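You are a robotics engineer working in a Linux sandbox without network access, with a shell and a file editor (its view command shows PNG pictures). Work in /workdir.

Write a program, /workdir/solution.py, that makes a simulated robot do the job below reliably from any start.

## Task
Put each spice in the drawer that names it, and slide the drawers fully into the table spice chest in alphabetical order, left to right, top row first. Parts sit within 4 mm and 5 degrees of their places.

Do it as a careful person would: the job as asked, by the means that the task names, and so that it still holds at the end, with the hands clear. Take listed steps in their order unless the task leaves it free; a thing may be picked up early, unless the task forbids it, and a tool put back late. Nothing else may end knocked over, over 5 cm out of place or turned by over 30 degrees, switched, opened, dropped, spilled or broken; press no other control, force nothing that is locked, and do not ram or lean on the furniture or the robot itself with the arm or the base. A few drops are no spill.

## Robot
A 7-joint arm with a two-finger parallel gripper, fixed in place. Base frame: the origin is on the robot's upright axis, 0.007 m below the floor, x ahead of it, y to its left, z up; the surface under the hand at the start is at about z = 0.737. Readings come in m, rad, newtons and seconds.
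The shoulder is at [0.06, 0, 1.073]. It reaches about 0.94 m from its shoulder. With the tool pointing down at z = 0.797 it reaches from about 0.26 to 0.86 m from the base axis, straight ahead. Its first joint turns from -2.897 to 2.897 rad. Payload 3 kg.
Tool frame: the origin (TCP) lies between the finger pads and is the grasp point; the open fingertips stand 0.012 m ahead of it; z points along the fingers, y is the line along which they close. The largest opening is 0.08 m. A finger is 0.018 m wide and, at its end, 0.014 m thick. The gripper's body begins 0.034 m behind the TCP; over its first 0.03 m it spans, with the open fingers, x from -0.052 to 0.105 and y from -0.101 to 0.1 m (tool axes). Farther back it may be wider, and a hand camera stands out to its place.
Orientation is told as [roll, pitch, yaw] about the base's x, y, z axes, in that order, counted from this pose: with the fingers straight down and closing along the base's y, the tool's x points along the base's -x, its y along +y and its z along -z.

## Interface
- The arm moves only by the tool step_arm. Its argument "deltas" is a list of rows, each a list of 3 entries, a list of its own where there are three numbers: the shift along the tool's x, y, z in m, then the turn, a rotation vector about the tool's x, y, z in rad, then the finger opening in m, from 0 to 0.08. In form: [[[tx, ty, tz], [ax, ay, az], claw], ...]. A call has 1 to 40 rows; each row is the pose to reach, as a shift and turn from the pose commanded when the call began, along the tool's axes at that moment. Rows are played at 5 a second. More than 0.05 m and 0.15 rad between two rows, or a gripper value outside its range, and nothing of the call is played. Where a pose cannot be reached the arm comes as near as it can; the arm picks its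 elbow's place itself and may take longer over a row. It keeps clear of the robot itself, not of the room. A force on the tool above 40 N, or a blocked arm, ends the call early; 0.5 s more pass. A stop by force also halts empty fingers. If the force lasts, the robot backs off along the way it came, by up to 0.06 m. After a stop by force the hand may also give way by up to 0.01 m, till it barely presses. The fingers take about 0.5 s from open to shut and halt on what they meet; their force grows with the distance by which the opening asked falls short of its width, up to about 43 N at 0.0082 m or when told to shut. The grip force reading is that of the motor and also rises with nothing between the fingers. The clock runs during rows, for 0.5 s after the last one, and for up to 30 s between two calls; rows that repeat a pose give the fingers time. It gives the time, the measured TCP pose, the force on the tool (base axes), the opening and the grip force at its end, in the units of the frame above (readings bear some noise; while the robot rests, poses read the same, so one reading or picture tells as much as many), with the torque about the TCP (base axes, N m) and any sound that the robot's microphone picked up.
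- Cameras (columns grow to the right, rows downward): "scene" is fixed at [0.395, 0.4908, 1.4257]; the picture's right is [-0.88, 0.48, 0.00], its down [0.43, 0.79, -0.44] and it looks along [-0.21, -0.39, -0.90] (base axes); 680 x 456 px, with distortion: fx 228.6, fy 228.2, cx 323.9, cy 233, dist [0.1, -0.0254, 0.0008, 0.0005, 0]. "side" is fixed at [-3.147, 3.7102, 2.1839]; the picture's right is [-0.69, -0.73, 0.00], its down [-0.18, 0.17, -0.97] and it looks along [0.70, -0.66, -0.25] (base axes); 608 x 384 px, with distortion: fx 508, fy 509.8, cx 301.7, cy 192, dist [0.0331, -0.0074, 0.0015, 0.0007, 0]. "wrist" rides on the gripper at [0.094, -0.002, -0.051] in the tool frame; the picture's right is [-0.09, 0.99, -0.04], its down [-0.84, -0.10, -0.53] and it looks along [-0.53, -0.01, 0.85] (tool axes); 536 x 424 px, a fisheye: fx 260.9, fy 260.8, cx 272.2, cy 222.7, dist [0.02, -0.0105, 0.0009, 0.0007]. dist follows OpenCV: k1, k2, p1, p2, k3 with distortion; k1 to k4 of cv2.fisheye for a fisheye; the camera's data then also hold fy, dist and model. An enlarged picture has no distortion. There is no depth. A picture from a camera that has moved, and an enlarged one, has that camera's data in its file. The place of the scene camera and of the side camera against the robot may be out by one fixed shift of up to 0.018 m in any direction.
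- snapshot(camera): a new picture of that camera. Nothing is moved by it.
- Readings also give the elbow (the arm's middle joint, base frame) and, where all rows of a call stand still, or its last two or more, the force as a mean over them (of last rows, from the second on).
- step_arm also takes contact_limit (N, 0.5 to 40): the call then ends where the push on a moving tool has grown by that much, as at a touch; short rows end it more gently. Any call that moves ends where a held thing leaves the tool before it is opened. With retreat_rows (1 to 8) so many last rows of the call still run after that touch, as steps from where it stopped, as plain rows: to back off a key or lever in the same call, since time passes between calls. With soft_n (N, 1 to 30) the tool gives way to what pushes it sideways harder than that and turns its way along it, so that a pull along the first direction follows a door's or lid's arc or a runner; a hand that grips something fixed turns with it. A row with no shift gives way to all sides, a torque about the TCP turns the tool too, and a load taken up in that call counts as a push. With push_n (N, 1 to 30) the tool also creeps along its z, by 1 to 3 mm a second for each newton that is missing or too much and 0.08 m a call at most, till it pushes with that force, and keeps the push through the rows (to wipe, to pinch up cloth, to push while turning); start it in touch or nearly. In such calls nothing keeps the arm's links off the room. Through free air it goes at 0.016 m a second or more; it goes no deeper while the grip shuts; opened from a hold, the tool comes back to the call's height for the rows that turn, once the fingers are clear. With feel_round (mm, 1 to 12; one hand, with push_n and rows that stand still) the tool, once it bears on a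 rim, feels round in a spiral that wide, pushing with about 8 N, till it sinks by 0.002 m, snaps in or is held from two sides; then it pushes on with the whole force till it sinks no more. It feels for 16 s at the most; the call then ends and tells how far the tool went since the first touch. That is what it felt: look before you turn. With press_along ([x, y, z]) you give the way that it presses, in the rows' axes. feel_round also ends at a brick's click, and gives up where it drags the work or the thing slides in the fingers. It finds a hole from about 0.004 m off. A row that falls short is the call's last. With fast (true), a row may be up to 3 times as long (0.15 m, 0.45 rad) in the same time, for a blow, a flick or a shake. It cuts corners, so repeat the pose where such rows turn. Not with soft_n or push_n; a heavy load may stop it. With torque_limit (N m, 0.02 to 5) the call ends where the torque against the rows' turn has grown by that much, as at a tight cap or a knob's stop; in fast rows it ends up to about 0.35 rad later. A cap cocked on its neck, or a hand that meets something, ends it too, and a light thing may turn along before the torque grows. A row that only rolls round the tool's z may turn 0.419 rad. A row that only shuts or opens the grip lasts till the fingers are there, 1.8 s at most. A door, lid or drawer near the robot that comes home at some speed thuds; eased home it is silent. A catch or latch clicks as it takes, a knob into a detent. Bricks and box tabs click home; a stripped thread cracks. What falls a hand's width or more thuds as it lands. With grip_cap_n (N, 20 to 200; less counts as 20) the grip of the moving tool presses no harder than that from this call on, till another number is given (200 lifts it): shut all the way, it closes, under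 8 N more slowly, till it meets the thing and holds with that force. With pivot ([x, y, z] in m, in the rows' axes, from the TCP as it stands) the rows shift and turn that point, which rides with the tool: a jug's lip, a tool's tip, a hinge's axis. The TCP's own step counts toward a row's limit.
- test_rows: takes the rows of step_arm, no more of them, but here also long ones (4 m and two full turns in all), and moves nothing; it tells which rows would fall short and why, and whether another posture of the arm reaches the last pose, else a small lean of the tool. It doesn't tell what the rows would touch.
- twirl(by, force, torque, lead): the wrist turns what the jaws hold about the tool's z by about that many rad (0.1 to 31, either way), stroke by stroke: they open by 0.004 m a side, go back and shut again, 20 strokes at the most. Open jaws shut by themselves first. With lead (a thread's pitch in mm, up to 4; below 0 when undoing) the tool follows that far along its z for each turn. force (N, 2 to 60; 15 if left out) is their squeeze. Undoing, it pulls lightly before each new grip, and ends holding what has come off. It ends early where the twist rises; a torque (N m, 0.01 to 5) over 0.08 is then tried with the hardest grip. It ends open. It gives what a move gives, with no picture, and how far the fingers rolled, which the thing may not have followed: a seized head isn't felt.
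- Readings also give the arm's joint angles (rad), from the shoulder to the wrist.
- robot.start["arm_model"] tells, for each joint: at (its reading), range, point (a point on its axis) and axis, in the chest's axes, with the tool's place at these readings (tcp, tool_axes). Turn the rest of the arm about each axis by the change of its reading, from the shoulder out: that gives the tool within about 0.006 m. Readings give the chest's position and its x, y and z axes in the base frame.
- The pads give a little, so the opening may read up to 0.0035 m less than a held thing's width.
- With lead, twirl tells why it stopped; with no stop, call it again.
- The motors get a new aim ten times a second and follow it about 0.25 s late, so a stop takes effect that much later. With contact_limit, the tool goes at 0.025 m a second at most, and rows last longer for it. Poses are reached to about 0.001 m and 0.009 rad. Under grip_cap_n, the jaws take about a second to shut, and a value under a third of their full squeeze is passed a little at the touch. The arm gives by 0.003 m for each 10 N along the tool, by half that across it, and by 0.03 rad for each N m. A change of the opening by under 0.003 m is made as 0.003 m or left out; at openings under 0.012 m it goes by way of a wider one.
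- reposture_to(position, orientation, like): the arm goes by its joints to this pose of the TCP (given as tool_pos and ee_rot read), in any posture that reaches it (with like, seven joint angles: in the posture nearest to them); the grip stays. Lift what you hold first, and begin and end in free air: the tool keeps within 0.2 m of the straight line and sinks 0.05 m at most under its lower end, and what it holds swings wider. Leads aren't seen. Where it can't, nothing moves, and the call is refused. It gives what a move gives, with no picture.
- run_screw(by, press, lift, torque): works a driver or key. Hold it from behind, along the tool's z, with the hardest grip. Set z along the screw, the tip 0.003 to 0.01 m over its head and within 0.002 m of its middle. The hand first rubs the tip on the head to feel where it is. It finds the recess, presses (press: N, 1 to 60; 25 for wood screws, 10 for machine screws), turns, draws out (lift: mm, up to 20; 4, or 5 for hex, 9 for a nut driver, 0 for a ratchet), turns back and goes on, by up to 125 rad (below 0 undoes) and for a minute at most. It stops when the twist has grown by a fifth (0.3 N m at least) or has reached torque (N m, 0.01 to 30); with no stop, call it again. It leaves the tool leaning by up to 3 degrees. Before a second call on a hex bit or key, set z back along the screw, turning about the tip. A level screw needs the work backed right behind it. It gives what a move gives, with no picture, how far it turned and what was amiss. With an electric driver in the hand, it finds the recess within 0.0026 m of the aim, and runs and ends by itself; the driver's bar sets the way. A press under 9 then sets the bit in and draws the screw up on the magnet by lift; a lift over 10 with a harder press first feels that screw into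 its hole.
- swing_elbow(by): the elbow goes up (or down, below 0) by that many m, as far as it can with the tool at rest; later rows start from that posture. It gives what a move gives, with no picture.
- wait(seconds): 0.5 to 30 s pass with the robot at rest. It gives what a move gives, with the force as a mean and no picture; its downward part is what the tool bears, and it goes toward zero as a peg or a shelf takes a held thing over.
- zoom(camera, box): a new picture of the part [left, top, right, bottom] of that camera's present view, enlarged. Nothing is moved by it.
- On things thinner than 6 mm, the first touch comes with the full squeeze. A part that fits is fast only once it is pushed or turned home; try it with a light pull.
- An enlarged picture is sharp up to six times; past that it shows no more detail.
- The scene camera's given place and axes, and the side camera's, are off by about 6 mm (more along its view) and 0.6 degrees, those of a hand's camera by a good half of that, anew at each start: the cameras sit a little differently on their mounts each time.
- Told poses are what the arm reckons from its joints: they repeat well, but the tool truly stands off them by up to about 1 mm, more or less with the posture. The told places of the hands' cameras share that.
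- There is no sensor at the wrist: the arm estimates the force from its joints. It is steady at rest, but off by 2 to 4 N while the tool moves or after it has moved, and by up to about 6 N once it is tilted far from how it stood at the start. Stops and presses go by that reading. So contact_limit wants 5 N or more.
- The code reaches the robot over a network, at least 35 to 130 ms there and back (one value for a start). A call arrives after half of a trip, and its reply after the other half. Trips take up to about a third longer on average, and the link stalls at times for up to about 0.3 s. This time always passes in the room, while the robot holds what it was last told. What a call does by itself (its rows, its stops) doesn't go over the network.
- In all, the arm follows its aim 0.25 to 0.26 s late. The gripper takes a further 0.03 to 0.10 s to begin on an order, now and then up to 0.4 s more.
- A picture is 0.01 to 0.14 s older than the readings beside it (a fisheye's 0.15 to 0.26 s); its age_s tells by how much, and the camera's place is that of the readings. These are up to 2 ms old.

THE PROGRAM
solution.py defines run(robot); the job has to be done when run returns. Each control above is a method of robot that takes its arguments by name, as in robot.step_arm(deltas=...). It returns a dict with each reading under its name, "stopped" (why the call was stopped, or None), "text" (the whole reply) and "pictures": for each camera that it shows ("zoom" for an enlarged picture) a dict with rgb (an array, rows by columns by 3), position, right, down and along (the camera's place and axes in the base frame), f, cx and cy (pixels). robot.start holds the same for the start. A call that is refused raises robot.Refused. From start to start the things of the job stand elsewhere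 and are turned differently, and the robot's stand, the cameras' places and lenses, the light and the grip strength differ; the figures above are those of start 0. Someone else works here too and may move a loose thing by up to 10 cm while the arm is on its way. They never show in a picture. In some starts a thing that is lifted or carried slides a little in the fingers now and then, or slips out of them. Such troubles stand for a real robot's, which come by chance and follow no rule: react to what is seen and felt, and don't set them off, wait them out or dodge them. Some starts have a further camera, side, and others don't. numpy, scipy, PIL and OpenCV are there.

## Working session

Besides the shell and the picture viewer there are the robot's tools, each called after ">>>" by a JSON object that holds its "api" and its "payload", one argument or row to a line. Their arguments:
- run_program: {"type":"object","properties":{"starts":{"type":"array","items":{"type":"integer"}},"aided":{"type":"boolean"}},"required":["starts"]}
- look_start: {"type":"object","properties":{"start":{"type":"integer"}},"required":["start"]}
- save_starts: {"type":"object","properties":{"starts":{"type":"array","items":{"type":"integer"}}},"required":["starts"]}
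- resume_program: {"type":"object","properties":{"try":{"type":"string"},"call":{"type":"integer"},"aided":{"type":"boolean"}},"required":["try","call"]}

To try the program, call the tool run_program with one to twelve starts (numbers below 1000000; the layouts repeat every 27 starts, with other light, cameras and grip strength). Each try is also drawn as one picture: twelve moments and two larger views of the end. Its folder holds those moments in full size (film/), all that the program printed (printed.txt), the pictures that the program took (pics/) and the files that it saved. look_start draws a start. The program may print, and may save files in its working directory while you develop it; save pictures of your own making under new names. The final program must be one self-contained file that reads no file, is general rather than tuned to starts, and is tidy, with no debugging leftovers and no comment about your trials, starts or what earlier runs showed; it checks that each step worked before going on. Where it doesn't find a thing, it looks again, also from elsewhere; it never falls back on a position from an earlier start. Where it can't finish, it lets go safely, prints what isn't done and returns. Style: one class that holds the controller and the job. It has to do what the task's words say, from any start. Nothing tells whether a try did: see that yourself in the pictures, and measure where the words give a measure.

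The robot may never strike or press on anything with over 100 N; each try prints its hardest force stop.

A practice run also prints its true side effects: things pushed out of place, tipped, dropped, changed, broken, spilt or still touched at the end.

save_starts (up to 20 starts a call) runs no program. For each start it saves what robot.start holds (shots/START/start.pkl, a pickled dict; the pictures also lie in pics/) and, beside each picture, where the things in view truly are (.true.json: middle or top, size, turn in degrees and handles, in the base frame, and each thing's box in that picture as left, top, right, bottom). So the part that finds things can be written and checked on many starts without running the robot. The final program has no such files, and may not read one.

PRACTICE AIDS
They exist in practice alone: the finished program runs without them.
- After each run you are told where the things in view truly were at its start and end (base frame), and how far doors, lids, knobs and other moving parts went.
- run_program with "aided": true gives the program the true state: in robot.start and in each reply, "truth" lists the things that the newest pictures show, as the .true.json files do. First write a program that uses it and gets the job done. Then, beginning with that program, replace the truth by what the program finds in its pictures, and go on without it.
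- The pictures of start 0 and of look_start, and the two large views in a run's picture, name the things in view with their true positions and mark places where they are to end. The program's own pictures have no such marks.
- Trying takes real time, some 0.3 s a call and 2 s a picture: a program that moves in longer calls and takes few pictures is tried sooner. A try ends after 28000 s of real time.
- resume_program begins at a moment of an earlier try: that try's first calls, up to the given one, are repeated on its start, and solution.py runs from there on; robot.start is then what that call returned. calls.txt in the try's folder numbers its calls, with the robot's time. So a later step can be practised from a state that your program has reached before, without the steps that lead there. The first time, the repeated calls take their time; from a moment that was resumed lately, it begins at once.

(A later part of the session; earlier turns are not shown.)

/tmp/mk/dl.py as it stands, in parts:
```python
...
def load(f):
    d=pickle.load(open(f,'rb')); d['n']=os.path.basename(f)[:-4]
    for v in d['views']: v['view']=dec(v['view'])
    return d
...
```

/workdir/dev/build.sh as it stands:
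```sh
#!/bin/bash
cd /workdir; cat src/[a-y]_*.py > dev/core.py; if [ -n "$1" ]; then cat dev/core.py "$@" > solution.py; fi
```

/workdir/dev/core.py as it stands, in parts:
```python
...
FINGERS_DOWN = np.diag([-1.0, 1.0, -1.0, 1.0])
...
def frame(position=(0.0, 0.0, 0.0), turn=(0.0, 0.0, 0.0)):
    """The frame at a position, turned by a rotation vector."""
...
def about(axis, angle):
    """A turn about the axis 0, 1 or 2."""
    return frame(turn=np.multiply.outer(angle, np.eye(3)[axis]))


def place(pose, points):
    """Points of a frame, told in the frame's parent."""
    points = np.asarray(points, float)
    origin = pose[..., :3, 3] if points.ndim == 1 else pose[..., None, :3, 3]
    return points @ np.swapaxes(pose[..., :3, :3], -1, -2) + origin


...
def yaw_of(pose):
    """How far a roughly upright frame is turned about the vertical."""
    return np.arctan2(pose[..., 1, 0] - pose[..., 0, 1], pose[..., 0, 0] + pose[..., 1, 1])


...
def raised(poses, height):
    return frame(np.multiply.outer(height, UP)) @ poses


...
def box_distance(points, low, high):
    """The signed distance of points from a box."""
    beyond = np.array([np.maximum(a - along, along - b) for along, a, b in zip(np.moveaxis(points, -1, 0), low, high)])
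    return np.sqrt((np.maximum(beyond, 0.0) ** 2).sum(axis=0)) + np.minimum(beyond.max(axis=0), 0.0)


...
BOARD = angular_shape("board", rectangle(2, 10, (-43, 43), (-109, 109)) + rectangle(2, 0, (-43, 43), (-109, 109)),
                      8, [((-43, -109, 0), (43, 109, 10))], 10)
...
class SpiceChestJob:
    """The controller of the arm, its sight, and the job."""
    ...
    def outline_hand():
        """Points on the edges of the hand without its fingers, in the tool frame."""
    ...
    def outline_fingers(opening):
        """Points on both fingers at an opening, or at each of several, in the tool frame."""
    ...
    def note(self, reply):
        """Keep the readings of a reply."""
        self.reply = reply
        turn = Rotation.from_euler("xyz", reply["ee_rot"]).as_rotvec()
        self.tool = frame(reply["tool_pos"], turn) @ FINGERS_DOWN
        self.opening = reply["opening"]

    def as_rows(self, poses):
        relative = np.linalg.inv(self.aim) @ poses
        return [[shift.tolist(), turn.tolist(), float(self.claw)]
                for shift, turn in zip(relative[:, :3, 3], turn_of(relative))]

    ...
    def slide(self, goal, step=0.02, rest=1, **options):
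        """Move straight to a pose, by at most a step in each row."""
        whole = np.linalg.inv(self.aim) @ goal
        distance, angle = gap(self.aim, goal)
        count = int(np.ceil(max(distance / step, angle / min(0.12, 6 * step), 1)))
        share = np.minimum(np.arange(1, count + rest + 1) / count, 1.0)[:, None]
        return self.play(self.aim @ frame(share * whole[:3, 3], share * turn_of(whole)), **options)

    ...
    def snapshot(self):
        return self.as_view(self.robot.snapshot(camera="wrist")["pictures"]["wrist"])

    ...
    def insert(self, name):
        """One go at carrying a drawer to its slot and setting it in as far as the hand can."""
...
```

>>> {"api": "run_program", "payload": {
  "starts": [92,83,81,85,91],
  "aided": true
}}

```text
start 92: the program ran to its end; ended at 842 s after 525 calls; force stops 0; side effects: none; picture: runs/044_start92/film.png
truly, at the start (base frame, m): chilli spice drawer middle [0.367, 0.285, 0.744], turned -81.0 degrees; dried chilli middle [0.618, 0.516, 0.744], turned -6.0 degrees; cinnamon spice drawer middle [0.491, -0.21, 0.744], turned -155.0 degrees; cinnamon bundle middle [0.832, 0.141, 0.735], turned -78.0 degrees; garlic spice drawer middle [0.62, 0.084, 0.744], turned -34.0 degrees; small garlic bulb middle [0.571, 0.216, 0.74], turned 149.0 degrees; ginger spice drawer middle [0.574, -0.06, 0.744], turned 51.0 degrees; ginger root middle [0.768, 0.422, 0.735], turned -28.0 degrees; nutmeg spice drawer middle [0.429, 0.671, 0.744], turned -121.0 degrees; large nutmeg middle [0.61, 0.666, 0.737], turned -148.0 degrees; turmeric spice drawer middle [0.422, 0.56, 0.744], turned -108.0 degrees; turmeric finger middle [0.68, -0.15, 0.735], turned -121.0 degrees
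truly, at the end (base frame, m): chilli spice drawer middle [0.658, 0.324, 0.82], turned -70.0 degrees; cinnamon spice drawer middle [0.678, 0.27, 0.82], turned -70.0 degrees; garlic spice drawer middle [0.697, 0.217, 0.82], turned -70.0 degrees; ginger spice drawer middle [0.658, 0.323, 0.777], turned -70.0 degrees; nutmeg spice drawer middle [0.678, 0.269, 0.777], turned -70.0 degrees; turmeric spice drawer middle [0.697, 0.217, 0.777], turned -70.0 degrees; table spice chest middle [0.688, 0.273, 0.789], turned -70.0 degrees
cpu 70 MB 309

start 83: the program ran to its end; ended at 844 s after 539 calls; force stops 0; side effects: none; picture: runs/044_start83/film.png
truly, at the start (base frame, m): chilli spice drawer middle [0.791, 0.395, 0.75], turned -160.0 degrees; dried chilli middle [0.8, 0.202, 0.751], turned -158.0 degrees; cinnamon spice drawer middle [0.439, -0.316, 0.75], turned -164.0 degrees; cinnamon bundle middle [0.711, -0.339, 0.753], turned -171.0 degrees; garlic spice drawer middle [0.535, 0.252, 0.75], turned -168.0 degrees; small garlic bulb middle [0.804, -0.218, 0.746], turned -178.0 degrees; ginger spice drawer middle [0.539, -0.176, 0.75], turned -94.0 degrees; ginger root middle [0.517, 0.084, 0.741], turned 97.0 degrees; nutmeg spice drawer middle [0.533, 0.0, 0.75], turned 142.0 degrees; large nutmeg middle [0.603, 0.399, 0.743], turned -141.0 degrees; turmeric spice drawer middle [0.543, -0.491, 0.75], turned 162.0 degrees; turmeric finger middle [0.568, -0.117, 0.74], turned -131.0 degrees
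truly, at the end (base frame, m): chilli spice drawer middle [0.676, -0.041, 0.827], turned -44.0 degrees; cinnamon spice drawer middle [0.717, -0.08, 0.827], turned -44.0 degrees; garlic spice drawer middle [0.758, -0.119, 0.827], turned -44.0 degrees; ginger spice drawer middle [0.676, -0.041, 0.784], turned -44.0 degrees; nutmeg spice drawer middle [0.717, -0.08, 0.784], turned -44.0 degrees; turmeric spice drawer middle [0.759, -0.12, 0.784], turned -44.0 degrees; table spice chest middle [0.725, -0.073, 0.795], turned -44.0 degrees
cpu 76 MB 298

start 81: the program ran to its end; ended at 795 s after 545 calls; force stops 0; side effects: none; picture: runs/044_start81/film.png
truly, at the start (base frame, m): chilli spice drawer middle [0.344, 0.567, 0.754], turned 82.0 degrees; dried chilli middle [0.454, 0.614, 0.754], turned 141.0 degrees; cinnamon spice drawer middle [0.86, 0.078, 0.754], turned 148.0 degrees; cinnamon bundle middle [0.605, 0.319, 0.746], turned -80.0 degrees; garlic spice drawer middle [0.495, 0.357, 0.754], turned 170.0 degrees; small garlic bulb middle [0.774, 0.021, 0.75], turned -132.0 degrees; ginger spice drawer middle [0.279, 0.393, 0.754], turned -90.0 degrees; ginger root middle [0.564, 0.411, 0.744], turned -27.0 degrees; nutmeg spice drawer middle [0.646, 0.119, 0.754], turned -107.0 degrees; large nutmeg middle [0.6, 0.59, 0.746], turned -153.0 degrees; turmeric spice drawer middle [0.518, 0.199, 0.754], turned -105.0 degrees; turmeric finger middle [0.829, 0.182, 0.744], turned -138.0 degrees
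truly, at the end (base frame, m): chilli spice drawer middle [0.621, 0.481, 0.829], turned -47.0 degrees; cinnamon spice drawer middle [0.659, 0.44, 0.829], turned -47.0 degrees; garlic spice drawer middle [0.697, 0.399, 0.829], turned -47.0 degrees; ginger spice drawer middle [0.621, 0.481, 0.786], turned -47.0 degrees; nutmeg spice drawer middle [0.659, 0.439, 0.786], turned -47.0 degrees; turmeric spice drawer middle [0.698, 0.398, 0.786], turned -47.0 degrees; table spice chest middle [0.667, 0.447, 0.798], turned -47.0 degrees
Setback (insert, turmeric): the arm does not get there
Setback (push home, turmeric): the arm does not get there
cpu 81 MB 296

start 85: the program ran to its end; ended at 1103 s after 738 calls; force stops 0; side effects: none; picture: runs/044_start85/film.png
truly, at the start (base frame, m): chilli spice drawer middle [0.569, 0.369, 0.739], turned 73.0 degrees; cinnamon spice drawer middle [0.516, 0.0, 0.739], turned 153.0 degrees; cinnamon bundle middle [0.683, -0.403, 0.732], turned 83.0 degrees; garlic spice drawer middle [0.524, -0.118, 0.739], turned 71.0 degrees; small garlic bulb middle [0.798, -0.048, 0.735], turned 129.0 degrees; ginger spice drawer middle [0.388, -0.39, 0.739], turned 169.0 degrees; ginger root middle [0.679, 0.381, 0.73], turned 145.0 degrees; nutmeg spice drawer middle [0.644, -0.196, 0.739], turned -137.0 degrees; turmeric spice drawer middle [0.589, 0.193, 0.739], turned 103.0 degrees; turmeric finger middle [0.721, -0.193, 0.739], turned -118.0 degrees; table spice chest middle [0.708, -0.008, 0.783], turned -88.0 degrees
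truly, at the end (base frame, m): chilli spice drawer middle [0.697, 0.048, 0.814], turned -89.0 degrees; cinnamon spice drawer middle [0.698, -0.008, 0.814], turned -89.0 degrees; garlic spice drawer middle [0.699, -0.064, 0.814], turned -89.0 degrees; ginger spice drawer middle [0.697, 0.048, 0.771], turned -89.0 degrees; nutmeg spice drawer middle [0.698, -0.007, 0.771], turned -89.0 degrees; turmeric spice drawer middle [0.699, -0.062, 0.771], turned -89.0 degrees; table spice chest middle [0.708, -0.008, 0.783], turned -89.0 degrees
Setback (insert, chilli): it slipped out of the fingers
cpu 87 MB 319

start 91: the program ran to its end; ended at 901 s after 598 calls; force stops 0; side effects: none; picture: runs/044_start91/film.png
truly, at the start (base frame, m): chilli spice drawer middle [0.539, 0.132, 0.74], turned -164.0 degrees; dried chilli middle [0.759, 0.342, 0.74], turned 70.0 degrees; cinnamon spice drawer middle [0.487, 0.41, 0.74], turned -143.0 degrees; cinnamon bundle middle [0.643, -0.401, 0.732], turned 103.0 degrees; garlic spice drawer middle [0.596, 0.261, 0.74], turned -131.0 degrees; small garlic bulb middle [0.924, -0.15, 0.746], turned 39.0 degrees; ginger spice drawer middle [0.745, -0.207, 0.74], turned -102.0 degrees; ginger root middle [0.877, 0.291, 0.73], turned 55.0 degrees; nutmeg spice drawer middle [0.654, -0.022, 0.74], turned -25.0 degrees; large nutmeg middle [0.694, 0.165, 0.732], turned 180.0 degrees; turmeric spice drawer middle [0.507, -0.01, 0.74], turned 99.0 degrees; turmeric finger middle [0.665, -0.13, 0.73], turned 76.0 degrees; table spice chest middle [0.799, 0.06, 0.784], turned -62.0 degrees
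truly, at the end (base frame, m): chilli spice drawer middle [0.764, 0.105, 0.815], turned -62.0 degrees; cinnamon spice drawer middle [0.79, 0.055, 0.815], turned -62.0 degrees; garlic spice drawer middle [0.816, 0.005, 0.815], turned -62.0 degrees; ginger spice drawer middle [0.764, 0.104, 0.772], turned -62.0 degrees; nutmeg spice drawer middle [0.789, 0.056, 0.772], turned -62.0 degrees; turmeric spice drawer middle [0.816, 0.005, 0.772], turned -62.0 degrees; table spice chest middle [0.799, 0.06, 0.784], turned -62.0 degrees
Setback (insert, turmeric): it slipped out of the fingers
cpu 78 MB 295
```

```bash
cd /workdir && cut -c1-210 runs/044_start92/log.txt | grep -v "refit\|slots" | head -120
```

```text
52   unwind [ 1.5  0.5 -1.1  2.5 -0.7 -0.3  0.7]
58 boards None   err[-0.2  0.  -0.6] yaw0.4 tilt0.0/0 age0 
79 spice nutmeg  0.9363 err[-0.5 -0.   0.2] yaw178.9 tilt0.0/0 age0 
82 spice cinnamon  0.8889 err[-1.1 -0.5  1.8] yaw-179.8 tilt0.0/117 age0 
85 spice garlic  0.677 err[ 0.8  1.1 -0.4] yaw-81.3 tilt0.0/0 age0 
88 spice ginger  0.7314 err[ 0.8  0.2 -0.1] yaw-1.2 tilt0.0/0 age0 
91 spice turmeric  0.9154 err[-0.1 -0.  -0.3] yaw179.6 tilt0.0/0 age0 
94 spice chilli  0.7544 err[-0.6 -4.8  1.7] yaw0.9 tilt0.0/9 age0 
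98 fill chilli  cost0.9+1.8 lean0.00 q7 -0.7 r0.75 w18 out0 err[-0.7 -5.   1.7] yaw1.0 tilt0.0/9 age0 
102 hover chilli  0.7385 err[-0.5 -5.2  2. ] yaw0.7 tilt2.3/9 age0 
105 grip chilli  [0.0148, 0.0176, 0.0, 21.2] err[-0.5 -5.2  2. ] yaw1.7 tilt2.3/9 age0 
112 release chilli  None err[-0.2 -5.2  1.5] yaw1.1 tilt2.2/9 age0 
117 inside None  [0.829, 3.0315, 0.0075] err[ 0.2 -4.4  1.6] yaw0.1 tilt0.0/4 age0 
121 fill cinnamon  cost4.9+1.8 lean0.00 q7 -1.6 r0.78 w58 out0 err[-1.1  0.5  1.8] yaw-179.8 tilt0.0/117 age0 
126 hover cinnamon  0.7927 err[-1.1 -0.8  1.2] yaw-179.9 tilt1.3/117 age0 
129 grip cinnamon  [0.0549, 0.0578, 0.0535, 11.3] err[-1.1 -0.8  1.2] yaw-179.9 tilt1.3/117 age0 
136 release cinnamon  None err[-0.1 -0.   0.9] yaw179.5 tilt1.0/116 age0 
141 inside None  [0.8154, 1.1495, 0.0047] err[ 1.4 -0.8  1.7] yaw0.1 tilt0.0/117 age0 
145 fill garlic  cost0.8+1.8 lean0.08 q7 0.3 r0.55 w30 out0 err[ 1.7 -0.7 -0.4] yaw-7.5 tilt0.0/0 age0 
149 hover garlic  0.7823 err[-0.1 -0.6 -0.8] yaw-9.4 tilt2.3/0 age0 
152 grip garlic  [0.0288, 0.0298, 0.0, 20.4] err[-0.1 -0.6 -0.8] yaw-9.4 tilt2.3/0 age0 
159 release garlic  None err[-0.6 -0.  -0.6] yaw-9.5 tilt2.3/0 age0 
164 inside None  [0.6231, 2.0021, 0.0198] err[ 1.2  0.8 -0.5] yaw-154.2 tilt0.0/0 age0 
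168 fill ginger  cost3.8+1.8 lean0.16 q7 -3.4 r0.82 w31 out0 err[ 0.7  0.1 -0.1] yaw-1.0 tilt0.0/0 age0 
172 hover ginger  0.701 err[ 0.8  0.  -0.4] yaw-0.2 tilt4.5/0 age0 
175 grip ginger  [0.0244, 0.0308, 0.0, 17.6] err[ 2.   4.1 -0.6] yaw16.8 tilt4.5/0 age0 
183 release ginger  None err[ 1.9  3.3 -0.8] yaw1.8 tilt4.5/0 age0 
188 inside None  [0.6829, 1.415, 0.0093] err[ 1.6  0.5 -0.2] yaw-1.6 tilt0.0/0 age0 
192 fill nutmeg  cost2.4+1.2 lean0.56 q7 -3.0 r0.86 w26 out0 err[-0.   0.2  0.2] yaw178.6 tilt0.0/0 age0 
197 hover nutmeg  0.9148 err[0.2 0.1 1.1] yaw178.3 tilt4.5/0 age0 
200 grip nutmeg  [0.0241, 0.0258, 0.0, 20.1] err[0.2 0.1 1.1] yaw179.3 tilt4.5/0 age0 
207 release nutmeg  None err[-0.2  0.1  2.1] yaw179.5 tilt9.8/14 age0 
212 inside None  [0.8793, 1.3396, 0.0222] err[-0.4 -0.6  0.1] yaw178.9 tilt0.0/0 age0 
216 fill turmeric  cost0.9+1.8 lean0.00 q7 -2.8 r0.64 w15 out0 err[-0.1 -0.2 -0.3] yaw179.5 tilt0.0/0 age0 
220 hover turmeric  0.9258 err[-0.2 -0.5 -0.1] yaw179.4 tilt6.1/0 age0 
223 grip turmeric  [0.0134, 0.0152, 0.0, 20.3] err[-0.7  0.3 -0.1] yaw179.4 tilt6.1/0 age0 
231 release turmeric  None err[ 0.1 -1.   0.7] yaw179.9 tilt6.1/0 age0 
236 inside None  [0.7782, 1.5263, 0.0099] err[-0.1  0.1  0.6] yaw-0.1 tilt0.0/0 age0 
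247 shelve chilli D cost0.8+0.5 lean0.20 q7 0.7 r0.40 w48 out31 err[ 0.1 -0.9  0.5] yaw0.1 tilt0.0/0 age0 
251 hover chilli D 0.7662 err[-0.  -1.   0.5] yaw0.1 tilt0.0/0 age0 
254 grip chilli D [0.0482, 0.048, 0.0, 35.5] err[-0.  -1.   0.5] yaw0.1 tilt0.0/0 age0 
263 in chilli D 0.031 err[0.5 0.8 0.8] yaw0.7 tilt0.0/0 age0 [-2.3 -0.7 -1.4]
276 home chilli D -0.0007 err[  0.4 -32.9   0.2] yaw0.5 tilt0.0/0 age0 [-6.2 -4.7 -2.3]
282   unwind [ 1.9  0.7 -1.2  2.2  0.4  0.6  0.2]
292 shelve cinnamon D cost0.8+0.6 lean0.20 q7 0.9 r0.46 w48 out31 err[ 0.3 -0.2  0.5] yaw0.6 tilt0.0/0 age0 
296 hover cinnamon D 0.6891 err[ 0.3 -0.4  0.5] yaw0.6 tilt0.0/0 age0 
299 grip cinnamon D [0.0482, 0.048, 0.0, 36.4] err[ 0.3 -0.4 -0.5] yaw-0.4 tilt0.0/0 age0 
308 in cinnamon D 0.0309 err[ 0.5 -0.2  0.7] yaw0.5 tilt0.0/0 age0 [-1.2 -0.7 -0.8]
321 home cinnamon D -0.001 err[ -0.2 -32.1   0.4] yaw0.5 tilt0.0/0 age0 [-5.9 -3.9 -2.2]
333 shelve garlic D cost0.7+0.7 lean0.10 q7 -1.0 r0.55 w48 out31 err[ 0.1 -0.6  0.5] yaw0.3 tilt0.0/0 age0 
337 hover garlic D 0.6894 err[ 0.5 -0.3  0.5] yaw0.3 tilt0.0/0 age0 
340 grip garlic D [0.0482, 0.048, 0.0, 35.8] err[ 0.5 -0.3 -0.5] yaw0.3 tilt0.0/0 age0 
349 in garlic D 0.031 err[0.9 0.7 0.7] yaw0.4 tilt0.0/0 age0 [-1.5 -1.  -1.3]
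355   unwind [ 1.8  0.6 -1.1  2.2  0.1  0.6  0.4]
366 home garlic D -0.001 err[ -0.3 -31.9   0. ] yaw0.4 tilt0.0/0 age0 [-7.3 -4.9 -1.4]
369   unwind [ 0.5  0.4 -0.   2.3  1.3 -0.1 -1.1]
383 shelve ginger D cost0.9+1.0 lean0.50 q7 0.4 r0.54 w48 out41 err[-0.5 -0.2  0.5] yaw0.0 tilt0.0/0 age0 
387 hover ginger D 0.761 err[ 0.1 -0.1  0.5] yaw-0.0 tilt0.0/0 age0 
390 grip ginger D [0.0482, 0.048, 0.0, 35.5] err[ 0.8  0.6 -0.5] yaw1.0 tilt0.0/0 age0 
400 in ginger D 0.0406 err[ 0.2  0.4 -0. ] yaw0.5 tilt3.4/3 age0 [-2.8 -2.7 -2.2]
402   unwind [ 0.2  0.6  0.2  2.1 -2.   0.1 -1.2]
417 home ginger D -0.001 err[  0.3 -42.8   2.1] yaw0.4 tilt3.5/0 age0 [-6.4 -2.9 -3.2]
420   unwind [ 0.2  0.5  0.2  2.2 -1.8  0.1 -1.4]
434 shelve nutmeg D cost1.1+1.3 lean0.40 q7 -1.2 r0.77 w48 out41 err[ 0.8 -0.5  0.5] yaw-0.4 tilt0.0/0 age0 
438 hover nutmeg D 0.7553 err[ 0.2 -0.1  0.5] yaw-0.4 tilt0.0/0 age0 
441 grip nutmeg D [0.0482, 0.048, 0.0, 36.2] err[-1.2  0.2  0.5] yaw-0.4 tilt0.0/0 age0 
450 in nutmeg D 0.041 err[ 0.3 -0.1 -0. ] yaw-0.5 tilt3.4/3 age0 [-3.  -2.5 -2.6]
464 home nutmeg D -0.0011 err[ -0.1 -42.9   2.3] yaw0.4 tilt3.5/0 age0 [-7.3 -4.6 -2.1]
477 shelve turmeric D cost1.2+1.1 lean0.50 q7 -1.2 r0.66 w48 out41 err[ 1.  -0.9  0.5] yaw-0.2 tilt0.0/0 age0 
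481 hover turmeric D 0.7133 err[ 0.7 -0.2  0.5] yaw-0.2 tilt0.0/0 age0 
484 grip turmeric D [0.0482, 0.048, 0.0, 36.1] err[ 0.7 -0.2  0.5] yaw-0.2 tilt0.0/0 age0 
493 in turmeric D 0.0406 err[ 0.6  0.2 -0. ] yaw-0.6 tilt3.4/3 age0 [-2.3 -3.3 -2.9]
495   unwind [ 0.1  0.6  0.1  2.  -2.4 -0.  -0.9]
510 home turmeric D -0.0008 err[  0.9 -42.5   2.3] yaw0.4 tilt3.5/0 age0 [-3.9 -4.5 -2.1]
513   unwind [-0.   0.5  0.1  2.1 -2.  -0.1 -1.4]
```

```bash
cd /workdir && python - <<'E'
for r in ('043_start92','044_start92'):
    L=[l.split() for l in open(f'runs/{r}/calls.txt')]
    s=''.join({'step_arm':'s','zoom':'Z','test_rows':'t','snapshot':'N','reposture_to':'r'}[l[3]] for l in L)
    print(r)
    for i in range(0,len(s),100): print(i+1,s[i:i+100])
E
```

```text
043_start92
1 tsNtsNtsNtsNtsNtsNtsNtsNtsNtsNtsNtsZtsZtsZtsZtsZtsZrrrrtsZtsZtsZtsZtsZtsZtsZtsZtsZtsZtsZtsZtsZtsZNts
101 tZsssststZsssstsZtsZNtsstZsssststZsssstsZtsZNtstZsssststZsssstsZtsZNtstZsssstsstZsssstsZtsZNtsstZsss
201 sststZsssstsZtsZNtstZsssstsstZsssstsZtssZtsZtsZNtstZsssststZssssstssZtsZststsstssZrrrrtsZtsZNtstZsss
301 ststZssssstssZtsZststsssrrrrtssZtsZtsZNtstZsssststZssssstssZtsZststsstssZrrrrtsZtsZNtstZsssstsstZsss
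401 ssrrrrtssZtsZststsssrrrrtssZtsZtsZNtstZsssststZssssstsssZtsZststsstsssZtsZtsZNtstZsssststZsssssrrrrt
501 ssZtsZststsstsssZtsZts
044_start92
1 tsNtsNtsNtsNtsNtsNtsNtsNtsNtsNtsNtsZtsZtsZtsZtsZtsZrrrrtsZtsZtsZtsZtsZtsZtsZtsZtsZtsZtsZtsZtsZtsZNts
101 tZsssststZsssstsZtsZNtsstZsssststZsssstsZtsZNtstZsssststZsssstsZtsZNtstZsssstsstZsssstsZtsZNtsstZsss
201 ststZsssstsZtsZNtstZsssstsstZsssstsZtssZtsZtsZNtstZsssststZssssstssZtsZststsstssZrrrrtsZtsZNtstZssss
301 tstZssssstssZtsZststsstssZtsZtsZNtstZsssststZssssstssZrrrrtsZststsssrrrrtssZtsZtsZNtstZsssstsstZssss
401 srrrrtssZtsZststsssrrrrtssZtsZtsZNtstZsssststZssssstsssZtsZststsstsssZtsZtsZNtstZsssststZsssssrrrrts
501 sZtsZststsssrrrrtssZtsZts
```

```bash
cd /workdir && cat > solution.py <<'E'
def run(robot):
    print(robot.start['text'][:1200])
    robot.snapshot(camera='wrist'); robot.snapshot(camera='scene')
E
```

```text
(no output)
```

>>> {"api": "resume_program", "payload": {
  "try": "043_start92",
  "call": 199
}}

```text
start 92: the program ran to its end; ended at 304 s after 2 calls; force stops 1, the hardest at 40 N; side effects: the hand isn't clear of sc nutmeg; picture: runs/045_start92/film.png
truly, at the start (base frame, m): chilli spice drawer middle [0.367, 0.285, 0.744], turned -81.0 degrees; dried chilli middle [0.618, 0.516, 0.744], turned -6.0 degrees; cinnamon spice drawer middle [0.491, -0.21, 0.744], turned -155.0 degrees; cinnamon bundle middle [0.832, 0.141, 0.735], turned -78.0 degrees; garlic spice drawer middle [0.62, 0.084, 0.744], turned -34.0 degrees; small garlic bulb middle [0.571, 0.216, 0.74], turned 149.0 degrees; ginger spice drawer middle [0.574, -0.06, 0.744], turned 51.0 degrees; ginger root middle [0.768, 0.422, 0.735], turned -28.0 degrees; nutmeg spice drawer middle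 [0.429, 0.671, 0.744], turned -121.0 degrees; large nutmeg middle [0.61, 0.666, 0.737], turned -148.0 degrees; turmeric spice drawer middle [0.422, 0.56, 0.744], turned -108.0 degrees; turmeric finger middle [0.68, -0.15, 0.735], turned -121.0 degrees
truly, at the end (base frame, m): chilli spice drawer middle [0.367, 0.285, 0.744], turned -81.0 degrees; cinnamon spice drawer middle [0.491, -0.21, 0.744], turned -154.0 degrees; cinnamon bundle middle [0.499, -0.217, 0.739], turned -152.0 degrees; garlic spice drawer middle [0.62, 0.084, 0.744], turned -34.0 degrees; small garlic bulb middle [0.625, 0.091, 0.744], turned 156.0 degrees; ginger spice drawer middle [0.574, -0.06, 0.744], turned 51.0 degrees; ginger root middle [0.57, -0.059, 0.739], turned 48.0 degrees; large nutmeg middle [0.61, 0.666, 0.737], turned -148.0 degrees; turmeric spice drawer middle [0.422, 0.56, 0.744], turned -108.0 degrees; turmeric finger middle [0.68, -0.15, 0.735], turned -121.0 degrees; oak spice board middle [0.637, 0.511, 0.732], turned -78.0 degrees; table spice chest middle [0.688, 0.273, 0.789], turned -70.0 degrees
time: 303.7
tool_pos: [0.6087, 0.6665, 0.743]
ee_rot: [0.0, 0.559, -2.344]
contact_force: [-1.8, -2.0, -1.0]
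torque: [0.25, -0.32, 0.24]
opening: 0.0493
gripper_force: 0.2
joint angles: [0.63, 1.503, 0.543, 0.745, -0.944, 0.487, -2.662]
elbow: [0.293, 0.223, 1.0239]
joints allow a turn about the tool's z of: [5.236, -0.873]
chest position: [-0.0, -0.0, 1.0731]
chest axes: [[1.0, 0.0, 0.0], [0.0, 1.0, 0.0], [0.0, 0.0, 1.0]]
stops so far: 1, the hardest at 40 N
stopped in row 9: the force on the tool passed its limit at 40 N (the readings are from after the stop); the commanded pose is now the measured one
```

```bash
cd /workdir && dev/build.sh dev/trace.py; ls runs/045_start92/pics; python - <<'E'
import pickle,numpy as np
np.set_printoptions(suppress=True,precision=4,linewidth=160)
d=pickle.load(open('runs/044_start92/data.pkl','rb'))
for k in d['kept']:
    if k['tag']=='grip' and k['kind']!='drawer':
        T=k['tool']; tips=np.array([(x,y,z) for x,z in((-9,9),(-6,12),(6,12),(9,9)) for y in(-20,20)])*1e-3
        low=(tips@T[:3,:3].T+T[:3,3])[:,2].min()
        print(k['name'],T[:3,3],'table',round(k['state']['table'],4),'tip over table',round((low-k['state']['table'])*1000,1),k['joints'])
t=d['kept'][-1]['truth']
for n in ('large nutmeg','table spice chest','oak spice board'): print(n,t[n]['centre'],t[n].get('size'))
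E
sed -n 1,110p src/g_plan.py
```

```text
233_wrist.json
233_wrist.png
234_scene.json
234_scene.png
chilli [0.6165 0.5059 0.7507] table 0.7272 tip over table 11.4 [0.59, 1.11, 0.218, 1.178, -0.258, 0.88, -0.625]
cinnamon [0.834  0.1354 0.7407] table 0.7272 tip over table 1.4 [0.126, 1.312, 0.101, 0.801, -0.113, 1.035, -1.574]
garlic [0.5712 0.2165 0.7414] table 0.7272 tip over table 1.7 [0.524, 0.634, -0.099, 2.19, 0.108, 0.248, 0.262]
ginger [0.7651 0.4186 0.7416] table 0.7272 tip over table 1.6 [0.319, 1.47, 0.56, 0.646, -0.599, 0.974, -3.295]
nutmeg [0.6106 0.666  0.7429] table 0.7272 tip over table 2.3 [0.63, 1.511, 0.552, 0.73, -0.948, 0.494, -2.662]
turmeric [ 0.6814 -0.1503  0.7413] table 0.7272 tip over table 2.1 [-0.527, 0.829, 0.293, 1.794, -0.403, 0.574, -2.578]
large nutmeg [0.688, 0.27, 0.773] [0.019, 0.027, 0.019]
table spice chest [0.688, 0.273, 0.789] [0.196, 0.1, 0.123]
oak spice board [0.637, 0.511, 0.732] [0.222, 0.09, 0.01]
    # Choosing grips. A grip has the tool's pose, the opening before it, the thing's width in it,
    # the thing's pose in the hand and a cost.

    def usable(self, thing, poses, openings, widths, in_hand, costs):
        """Yield the grips that the hand can come down to and shut on the thing alone, the cheapest first."""
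        touching = [] if thing.shape is DRAWER else [thing, *self.of_shape(BOARD)]
        stages = [(0.0, openings, touching, 1.0), (0.0, widths, [thing, *touching], 1e-3),
                  (0.02, openings, touching, 1e-3), (0.04, openings, touching, 1e-3), (HOVER, openings, touching, 0.3)]
        unchecked, checked = np.argsort(costs)[:np.isfinite(costs).sum()], []
        while len(unchecked):
            batch, unchecked = unchecked[:250], unchecked[250:]
            for height, spans, may_touch, weight in stages:
                if len(batch):
                    costs[batch] += weight * self.effort(raised(poses[batch], height), spans[batch], may_touch)
                    batch = batch[np.isfinite(costs[batch])]
            checked = sorted([*checked, *batch], key=costs.item)
            while checked and costs[checked[0]] <= costs[unchecked[:1]].min(initial=np.inf):
                k = checked.pop(0)
                yield SimpleNamespace(
                    pose=poses[k], opening=openings[k], width=widths[k], in_hand=in_hand[k], cost=costs[k])

    @staticmethod
    def pinches(spice, most_skew):
        """Ways for upright fingers to shut on a spice: across it, askew (it then turns to them) or by its ends.

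        Gives for each the frame between the fingers, the spice's width there, its pose once pinched, and a cost.
        """
        breadth, length, _ = np.ptp(spice.shape.bounds, axis=0)
        body = spice.shape.parts[0] * spice.size
        core = place(spice.pose, np.average(body, axis=0, weights=(body[:, 0] - body[:, 0].mean()) ** 2))
        shifts = np.array([0, -3.5, 3.5, -7, 7] + [-14, 14] * int(is_long(spice.shape))) * MM
        spin, shift = grid(np.arange(24) * np.pi / 12, shifts)
        skew = wrap(spin - np.pi / 2, np.pi)
        costs = 25 * (shift / length) ** 2
        if is_long(spice.shape):
            by_ends = abs(skew) > 1.5
            costs += np.where(by_ends, 3.0, np.where(abs(skew) < most_skew, 2.5 * abs(skew), np.inf))
            costs += 150 * abs(shift * np.sin(skew))
            skew[by_ends] = 0.0
        else:
            costs += 2 * (length / breadth - 1) * abs(np.sin(skew))
            skew[:] = 0.0
        lengthwise = np.arctan2(-spice.pose[0, 1], spice.pose[1, 1])
        frames = frame(core) @ about(2, lengthwise + spin) @ frame(np.outer(shift, (1, 0, 0)))
        rim = contour(spice.shape, spice.pose[2, :3])[0] * spice.size
        x, y, _ = np.moveaxis(place(np.linalg.inv(frames) @ spice.pose, rim), -1, 0)
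        between = np.stack([abs(x) < 17 * MM, abs(x - 4 * MM) < 8 * MM, abs(x + 4 * MM) < 8 * MM])
        left, right = np.where(between, y, -1).max(axis=-1), np.where(between, y, 1).min(axis=-1)
        widths, ahead, behind = left - right
        taper = abs(ahead - behind) / (8 * MM)
        costs += np.where(taper > 1.2, np.inf, 2 * taper ** 2)
        pinched = frame(core) @ about(2, skew) @ frame(-core) @ spice.pose
        return frames @ frame(np.outer(left[0] + right[0], (0, 0.5, 0))), widths, pinched, costs

    def spice_grips(self, spice, most_skew=np.pi / 2):
        """Grips on a spice, with the hand leaning more or less and the fingertips just over the ground."""
        frames, widths, pinched, costs = self.pinches(spice, most_skew)
        index, tilt, roll, spare = grid(
            np.flatnonzero(np.isfinite(costs)), np.arange(-10, 11) * 0.08, (0, -0.13, 0.13), (0.024, 0.01))
        widths, openings = widths[index], np.minimum(widths[index] + spare, WIDE_OPEN)
        poses = frames[index] @ about(0, roll) @ about(1, tilt) @ FINGERS_DOWN
        lift = np.full(len(poses), 3 * MM)
        for side, aside in product((-1, 1), np.linspace(widths / 2, openings / 2 + FINGER_THICKNESS, 8)):
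            tips = place(poses, FINGERTIP + np.multiply.outer(side * aside, [(0, 1, 0)]))
            lift = np.maximum(lift, (self.ground(tips) + 1.8 * MM - tips[..., 2]).max(axis=1))
        costs = costs[index] + 1.2 * tilt ** 2 + 5 * abs(roll) + 0.6 * (spare < 0.02)
        costs += np.where(lift > 11 * MM, np.inf, (lift / 0.008) ** 2)
        poses = raised(poses, lift)
        in_hand = np.linalg.inv(poses) @ pinched[index]
        return self.usable(spice, poses, openings, widths, in_hand, costs)

    def drawer_grips(self, drawer, by_front=False):
        """Grips across a drawer's front end or, unless only those will do, anywhere across it or on one wall."""
        holds = [(0, 7, 22, 1, 46.5, 0.3)]
        if not by_front:
            holds += [(0, y, 22, 1, 46.5, 0.01 * abs(y - 30)) for y in (30, 48, 63)]
            holds += [(0, 77.2, 30, 0, 3.7, 1.5), (0, 3.1, 35, 0, 6.2, 2.0)]
            holds += [(x, y, 32, 1, 3.6, 1.8) for x in (-21.45, 21.45) for y in (25, 57)]
        index, flip, tilt, spare = grid(np.arange(len(holds)), (0, np.pi), np.arange(-8, 9) * 0.1, (0.022, 0.011))
        holds = np.array(holds)[index]
        local = (frame(holds[:, :3] * MM * self.scale) @ about(2, holds[:, 3] * np.pi / 2 + flip)
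                 @ about(1, tilt) @ FINGERS_DOWN)
        widths = holds[:, 4] * MM * self.scale
        costs = holds[:, 5] + 0.8 * tilt ** 2 + 0.4 * (spare < 0.02)
        return self.usable(drawer, drawer.pose @ local, widths + spare, widths, np.linalg.inv(local), costs)

    def release_over(self, drawer, spice, grip):
        """The tool's pose for letting a spice go as low in a drawer as the fingers allow, and its cost."""
        height = np.ptp(spice.shape.bounds[:, 2]) * self.scale
        if is_long(spice.shape):
            either_way = np.add.outer((0, np.pi), (0, -0.16, 0.16)).ravel()
            spin, tilt, roll = grid(either_way, (0, -0.25, 0.25), (0, -0.2, 0.2))
            costs = 5 * abs(wrap(spin, np.pi)) + 3 * abs(tilt) + 3 * abs(roll)
        else:
            spin, tilt, roll = grid(np.arange(16) * np.pi / 8, np.arange(-2, 3) * 0.25, (0.0,))
            costs = 1.5 * abs(tilt)
        middle = place(grip.in_hand, spice.shape.bounds.mean(axis=0) * spice.size)
        lying = grip.pose @ grip.in_hand
        along = lying[:2, 1] if is_long(spice.shape) else grip.pose[:2, 1]
        attitude = about(2, np.arctan2(along[0], along[1])) @ frame(turn=turn_of(grip.pose))
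        lowest = drawer.pose @ frame(FLOOR_MIDDLE * self.scale + (height / 2 + 3 * MM) * UP)
        poses = lowest @ about(2, spin) @ attitude @ about(1, tilt) @ about(0, roll) @ frame(-middle)
        drops = np.arange(0, 50, 2) * MM
        fingers = np.vstack(self.outline_fingers(np.array([grip.width - 4 * MM, grip.width + 8 * MM])))
        room = self.clearance(place(raised(poses, drops[:, None]), fingers), [spice], table=False).min(axis=-1)
        drop = drops[np.minimum.accumulate(room[::-1] > 3 * MM)[::-1].argmax(axis=0)]
        poses = raised(poses, drop)
        costs += 50 * drop + self.effort(poses, grip.width + 8 * MM, [drawer], [spice])
        costs += 0.3 * self.effort(raised(poses, 0.07 - drop), grip.width + 8 * MM, ignore=[spice])
        costs[room[-1] <= 3 * MM] = np.inf
```

View /workdir/runs/045_start92/film.png

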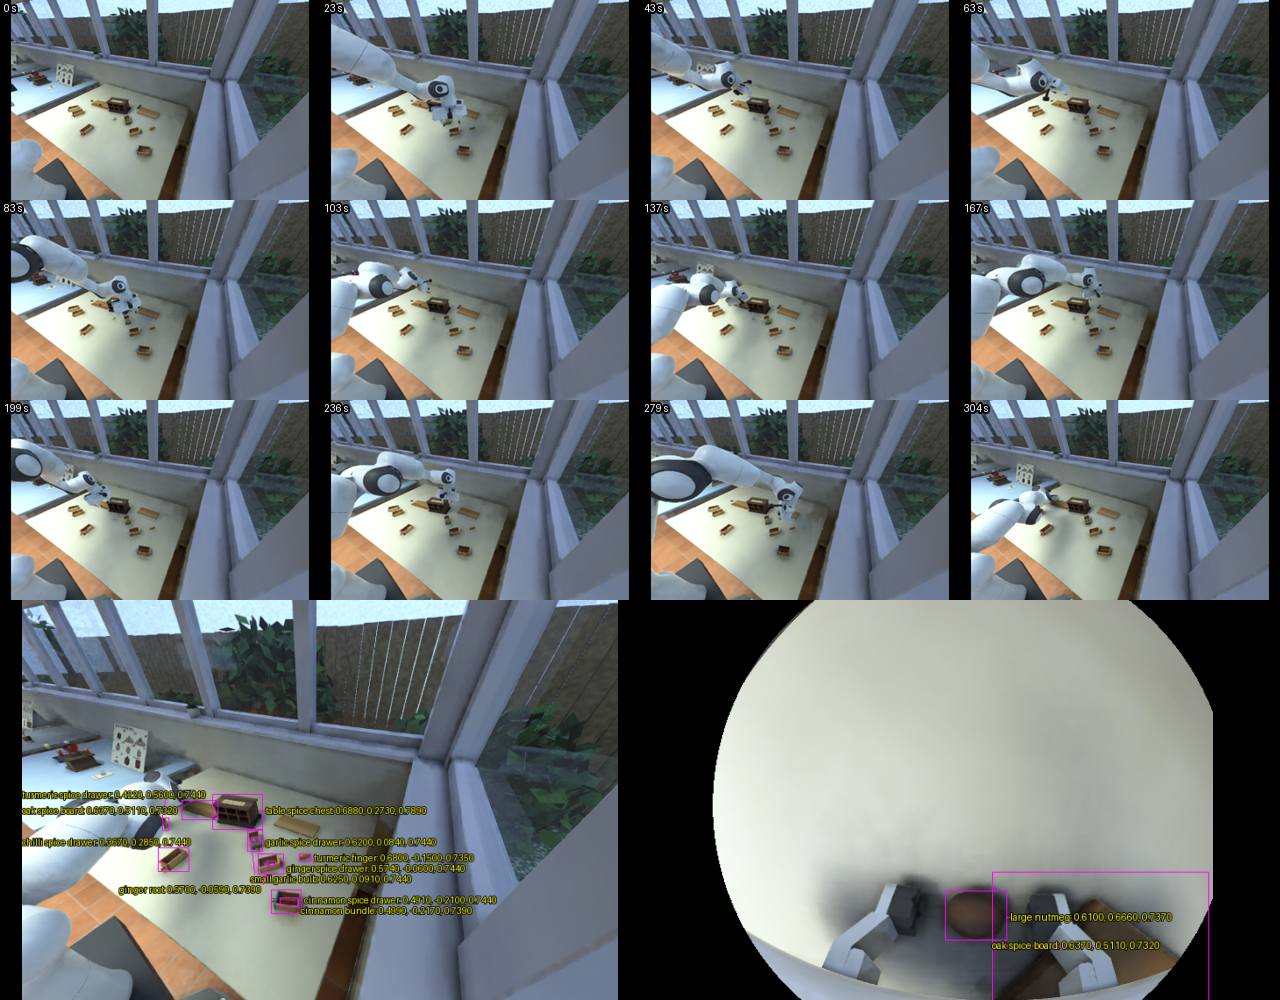

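```bash
cd /workdir && python - <<'E'
import pickle,numpy as np,cv2,sys
sys.path.insert(0,'.')
import solution as S
np.set_printoptions(suppress=True,precision=4,linewidth=160)
d=pickle.load(open('runs/044_start92/data.pkl','rb'))
k=[k for k in d['kept'] if k['tag']=='grip' and k['name']=='nutmeg'][0]
t=d['kept'][-1]['truth']['oak spice board']; print(t)
for kind,name,pose,size in k['things']:
    if kind=='board': print(pose[:3,3],np.degrees(S.yaw_of(pose)),size,S.BOARD.bounds*size)
from scipy.spatial.transform import Rotation
T=S.frame([0.6087, 0.6665, 0.743],Rotation.from_euler('xyz',[0.0, 0.559, -2.344]).as_rotvec())@S.FINGERS_DOWN
P=S.place(T,S.SpiceChestJob.outline_fingers(0.0493))
B=S.frame(t['centre'])@S.about(2,np.radians(t['yaw'])); h=np.array(t['size'])/2
D=S.box_distance(S.place(np.linalg.inv(B),P),-h,h); print('fingers to board',D.min(), 'low',P[:,2].min())
H=S.place(T,S.SpiceChestJob.outline_hand()); print('hand low',H[:,2].min(),S.box_distance(S.place(np.linalg.inv(B),H),-h,h).min())
tp=k['state']['table_pose']; print(tp, S.TABLE_HALF)
print(S.place(np.linalg.inv(tp),H).max(0),S.place(np.linalg.inv(tp),H).min(0))
im=cv2.imread('runs/045_start92/pics/233_wrist.png'); a=cv2.resize(im[250:424,100:480],None,fx=2.6,fy=2.6,interpolation=cv2.INTER_CUBIC)
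im=cv2.imread('runs/045_start92/pics/234_scene.png'); b=cv2.resize(im[150:324,0:380],None,fx=2.6,fy=2.6,interpolation=cv2.INTER_CUBIC)
cv2.imwrite('view/a.png',(255*(np.vstack([a,b])/255)**.7).astype(np.uint8))
E
grep -n "def ground" -A14 src/*.py
```

```text
{'name': 'oak spice board', 'centre': [0.637, 0.511, 0.732], 'size': [0.222, 0.09, 0.01], 'yaw': -78.0, 'tilt': 0, 'foot_top_z': [0.727, 0.737], 'n': 523}
[0.637  0.5111 0.7272] 12.53825905306066 [1.0464 1.0162 1.    ] [[-0.045  -0.1108  0.    ]
 [ 0.045   0.1108  0.01  ]]
[ 0.8172 -0.0022  0.7272] 9.092078020965927 [1.0421 1.0159 1.    ] [[-0.0448 -0.1107  0.    ]
 [ 0.0448  0.1107  0.01  ]]
fingers to board 0.010482100097251265 low 0.7296445374539086
hand low 0.7521946285338185 0.01519462853381848
[[ 0.9925 -0.1219  0.      0.6231]
 [ 0.1219  0.9925  0.      0.2737]
 [ 0.      0.      1.      0.7272]
 [ 0.      0.      0.      1.    ]] [0.43 0.65]
[0.0978 0.4718 0.2866] [-0.1292  0.2519  0.025 ]
src/e_sight.py:152:    def ground(self, points, margin=3 * MM):
src/e_sight.py-153-        """The height of the table or board under each point."""
src/e_sight.py-154-        heights = np.full(points.shape[:-1], self.table)
src/e_sight.py-155-        for board in self.of_shape(BOARD):
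src/e_sight.py-156-            low, high = BOARD.bounds * board.size
src/e_sight.py-157-            beyond = box_distance(place(np.linalg.inv(board.pose), points)[..., :2], low[:2], high[:2])
src/e_sight.py-158-            heights = np.where(beyond < margin, self.table + high[2], heights)
src/e_sight.py-159-        return heights
src/e_sight.py-160-
src/e_sight.py-161-    def of_shape(self, *shapes):
src/e_sight.py-162-        return [thing for thing in self.things if any(thing.shape is shape for shape in shapes)]
src/e_sight.py-163-
src/e_sight.py-164-    @staticmethod
src/e_sight.py-165-    def middle(thing):
src/e_sight.py-166-        return place(thing.pose, thing.shape.bounds.mean(axis=0) * thing.size)
```

View /workdir/view/a.png

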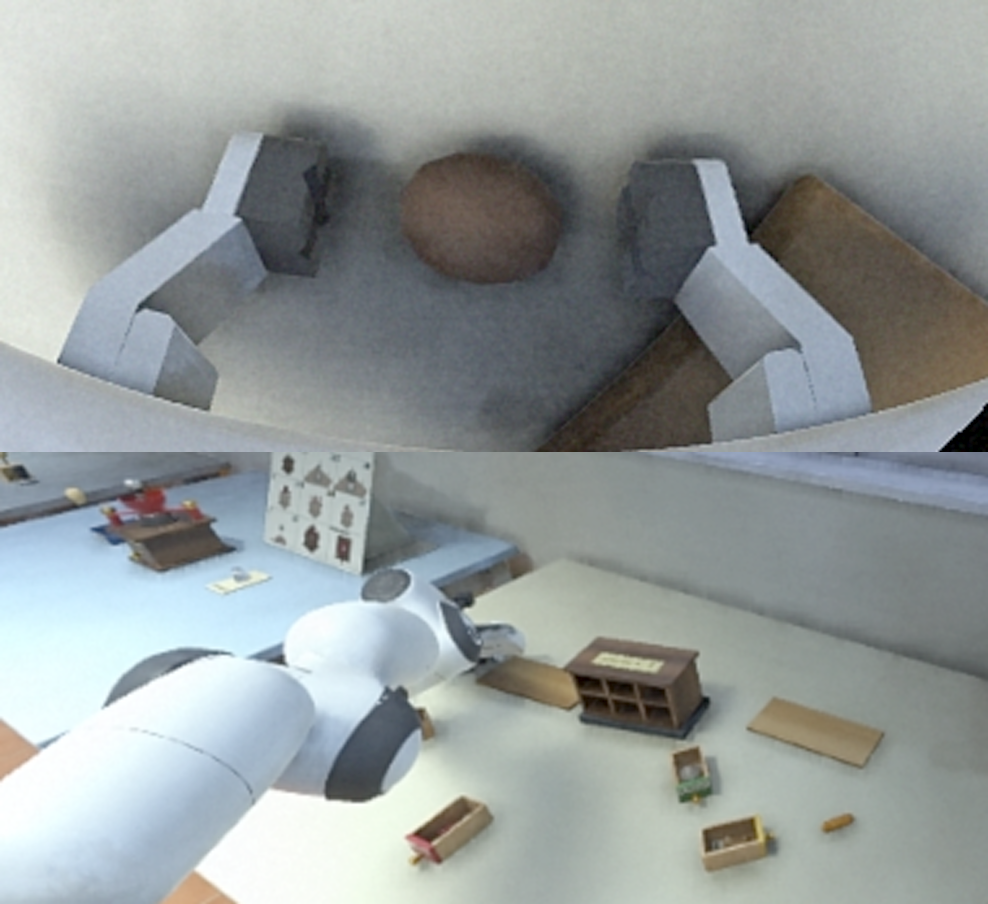

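```bash
cd /workdir && cat > dev/probe_tip.py <<'E'
def run(robot):
    j=SpiceChestJob.__new__(SpiceChestJob); j.robot=robot; j.note(robot.start); j.aim=j.tool.copy(); j.claw=0.0493
    def probe(tag):
        out=[]; f0=None
        for k in range(24):
            goal=raised(j.aim,-0.0003)
            r=robot.step_arm(deltas=j.as_rows(np.stack([goal]*3))); j.note(r); j.aim=goal
            f=r['contact_force'][2]; f0=f if f0 is None else f0
            out.append((round(r['tool_pos'][2]*1000,1),f))
            if r['stopped'] or abs(f-f0)>4: j.aim=j.tool.copy(); break
        print(tag,r['stopped'],out[-6:],r['torque'])
        j.slide(raised(j.aim,0.04))
    probe('here')
    home=j.aim.copy()
    # a free spot nearer to the robot, with several leans
    j.slide(raised(j.aim,0.08))
    yaw=-2.344
    for lean in (0.56,0.3,0.0,-0.3):
        P=frame((0.48,0.42,0.86))@about(2,yaw)@about(1,lean)@FINGERS_DOWN
        j.slide(P); j.slide(raised(P,-0.09)); j.slide(raised(P,0.7445-0.86),step=0.004)
        probe(lean)
E
dev/build.sh dev/probe_tip.py
```

```text
(no output)
```

>>> {"api": "resume_program", "payload": {
  "try": "043_start92",
  "call": 199
}}

```text
start 92: the program ran to its end; ended at 409 s after 75 calls; force stops 1, the hardest at 40 N; side effects: none; picture: runs/046_start92/film.png
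truly, at the start (base frame, m): chilli spice drawer middle [0.367, 0.285, 0.744], turned -81.0 degrees; dried chilli middle [0.618, 0.516, 0.744], turned -6.0 degrees; cinnamon spice drawer middle [0.491, -0.21, 0.744], turned -155.0 degrees; cinnamon bundle middle [0.832, 0.141, 0.735], turned -78.0 degrees; garlic spice drawer middle [0.62, 0.084, 0.744], turned -34.0 degrees; small garlic bulb middle [0.571, 0.216, 0.74], turned 149.0 degrees; ginger spice drawer middle [0.574, -0.06, 0.744], turned 51.0 degrees; ginger root middle [0.768, 0.422, 0.735], turned -28.0 degrees; nutmeg spice drawer middle [0.429, 0.671, 0.744], turned -121.0 degrees; large nutmeg middle [0.61, 0.666, 0.737], turned -148.0 degrees; turmeric spice drawer middle [0.422, 0.56, 0.744], turned -108.0 degrees; turmeric finger middle [0.68, -0.15, 0.735], turned -121.0 degrees
truly, at the end (base frame, m): chilli spice drawer middle [0.367, 0.285, 0.744], turned -81.0 degrees; cinnamon spice drawer middle [0.491, -0.21, 0.744], turned -154.0 degrees; cinnamon bundle middle [0.499, -0.217, 0.739], turned -152.0 degrees; garlic spice drawer middle [0.62, 0.084, 0.744], turned -34.0 degrees; small garlic bulb middle [0.625, 0.091, 0.744], turned 156.0 degrees; ginger spice drawer middle [0.574, -0.06, 0.744], turned 51.0 degrees; ginger root middle [0.57, -0.059, 0.739], turned 48.0 degrees; nutmeg spice drawer middle [0.429, 0.671, 0.744], turned -121.0 degrees; turmeric spice drawer middle [0.422, 0.56, 0.744], turned -108.0 degrees; turmeric finger middle [0.68, -0.15, 0.735], turned -121.0 degrees; oak spice board middle [0.637, 0.511, 0.732], turned -78.0 degrees; table spice chest middle [0.688, 0.273, 0.789], turned -70.0 degrees
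here None [(743.0, 0.0), (743.0, 0.0), (743.0, 1.8), (743.0, 1.8), (743.0, 1.8), (743.0, 3.5)] [0.2, -0.37, 0.22]
0.56 None [(742.5, -2.1), (742.5, -2.0), (742.5, -1.9), (742.5, -0.1), (742.5, 0.0), (742.5, 2.4)] [0.34, -0.17, 0.17]
0.3 None [(742.1, -1.6), (741.9, 0.4), (741.9, 0.7), (741.9, 0.7), (741.8, 1.0), (741.8, 3.2)] [-0.01, -0.25, 0.28]
0.0 None [(739.8, -0.2), (739.8, -0.3), (739.8, 2.2), (739.8, 2.2), (739.8, 2.3), (739.8, 4.7)] [-0.03, -0.16, 0.24]
-0.3 None [(742.0, 1.2), (742.0, 1.2), (742.0, 1.2), (742.0, 2.6), (742.0, 2.8), (742.0, 5.2)] [-0.02, 0.1, 0.16]
```

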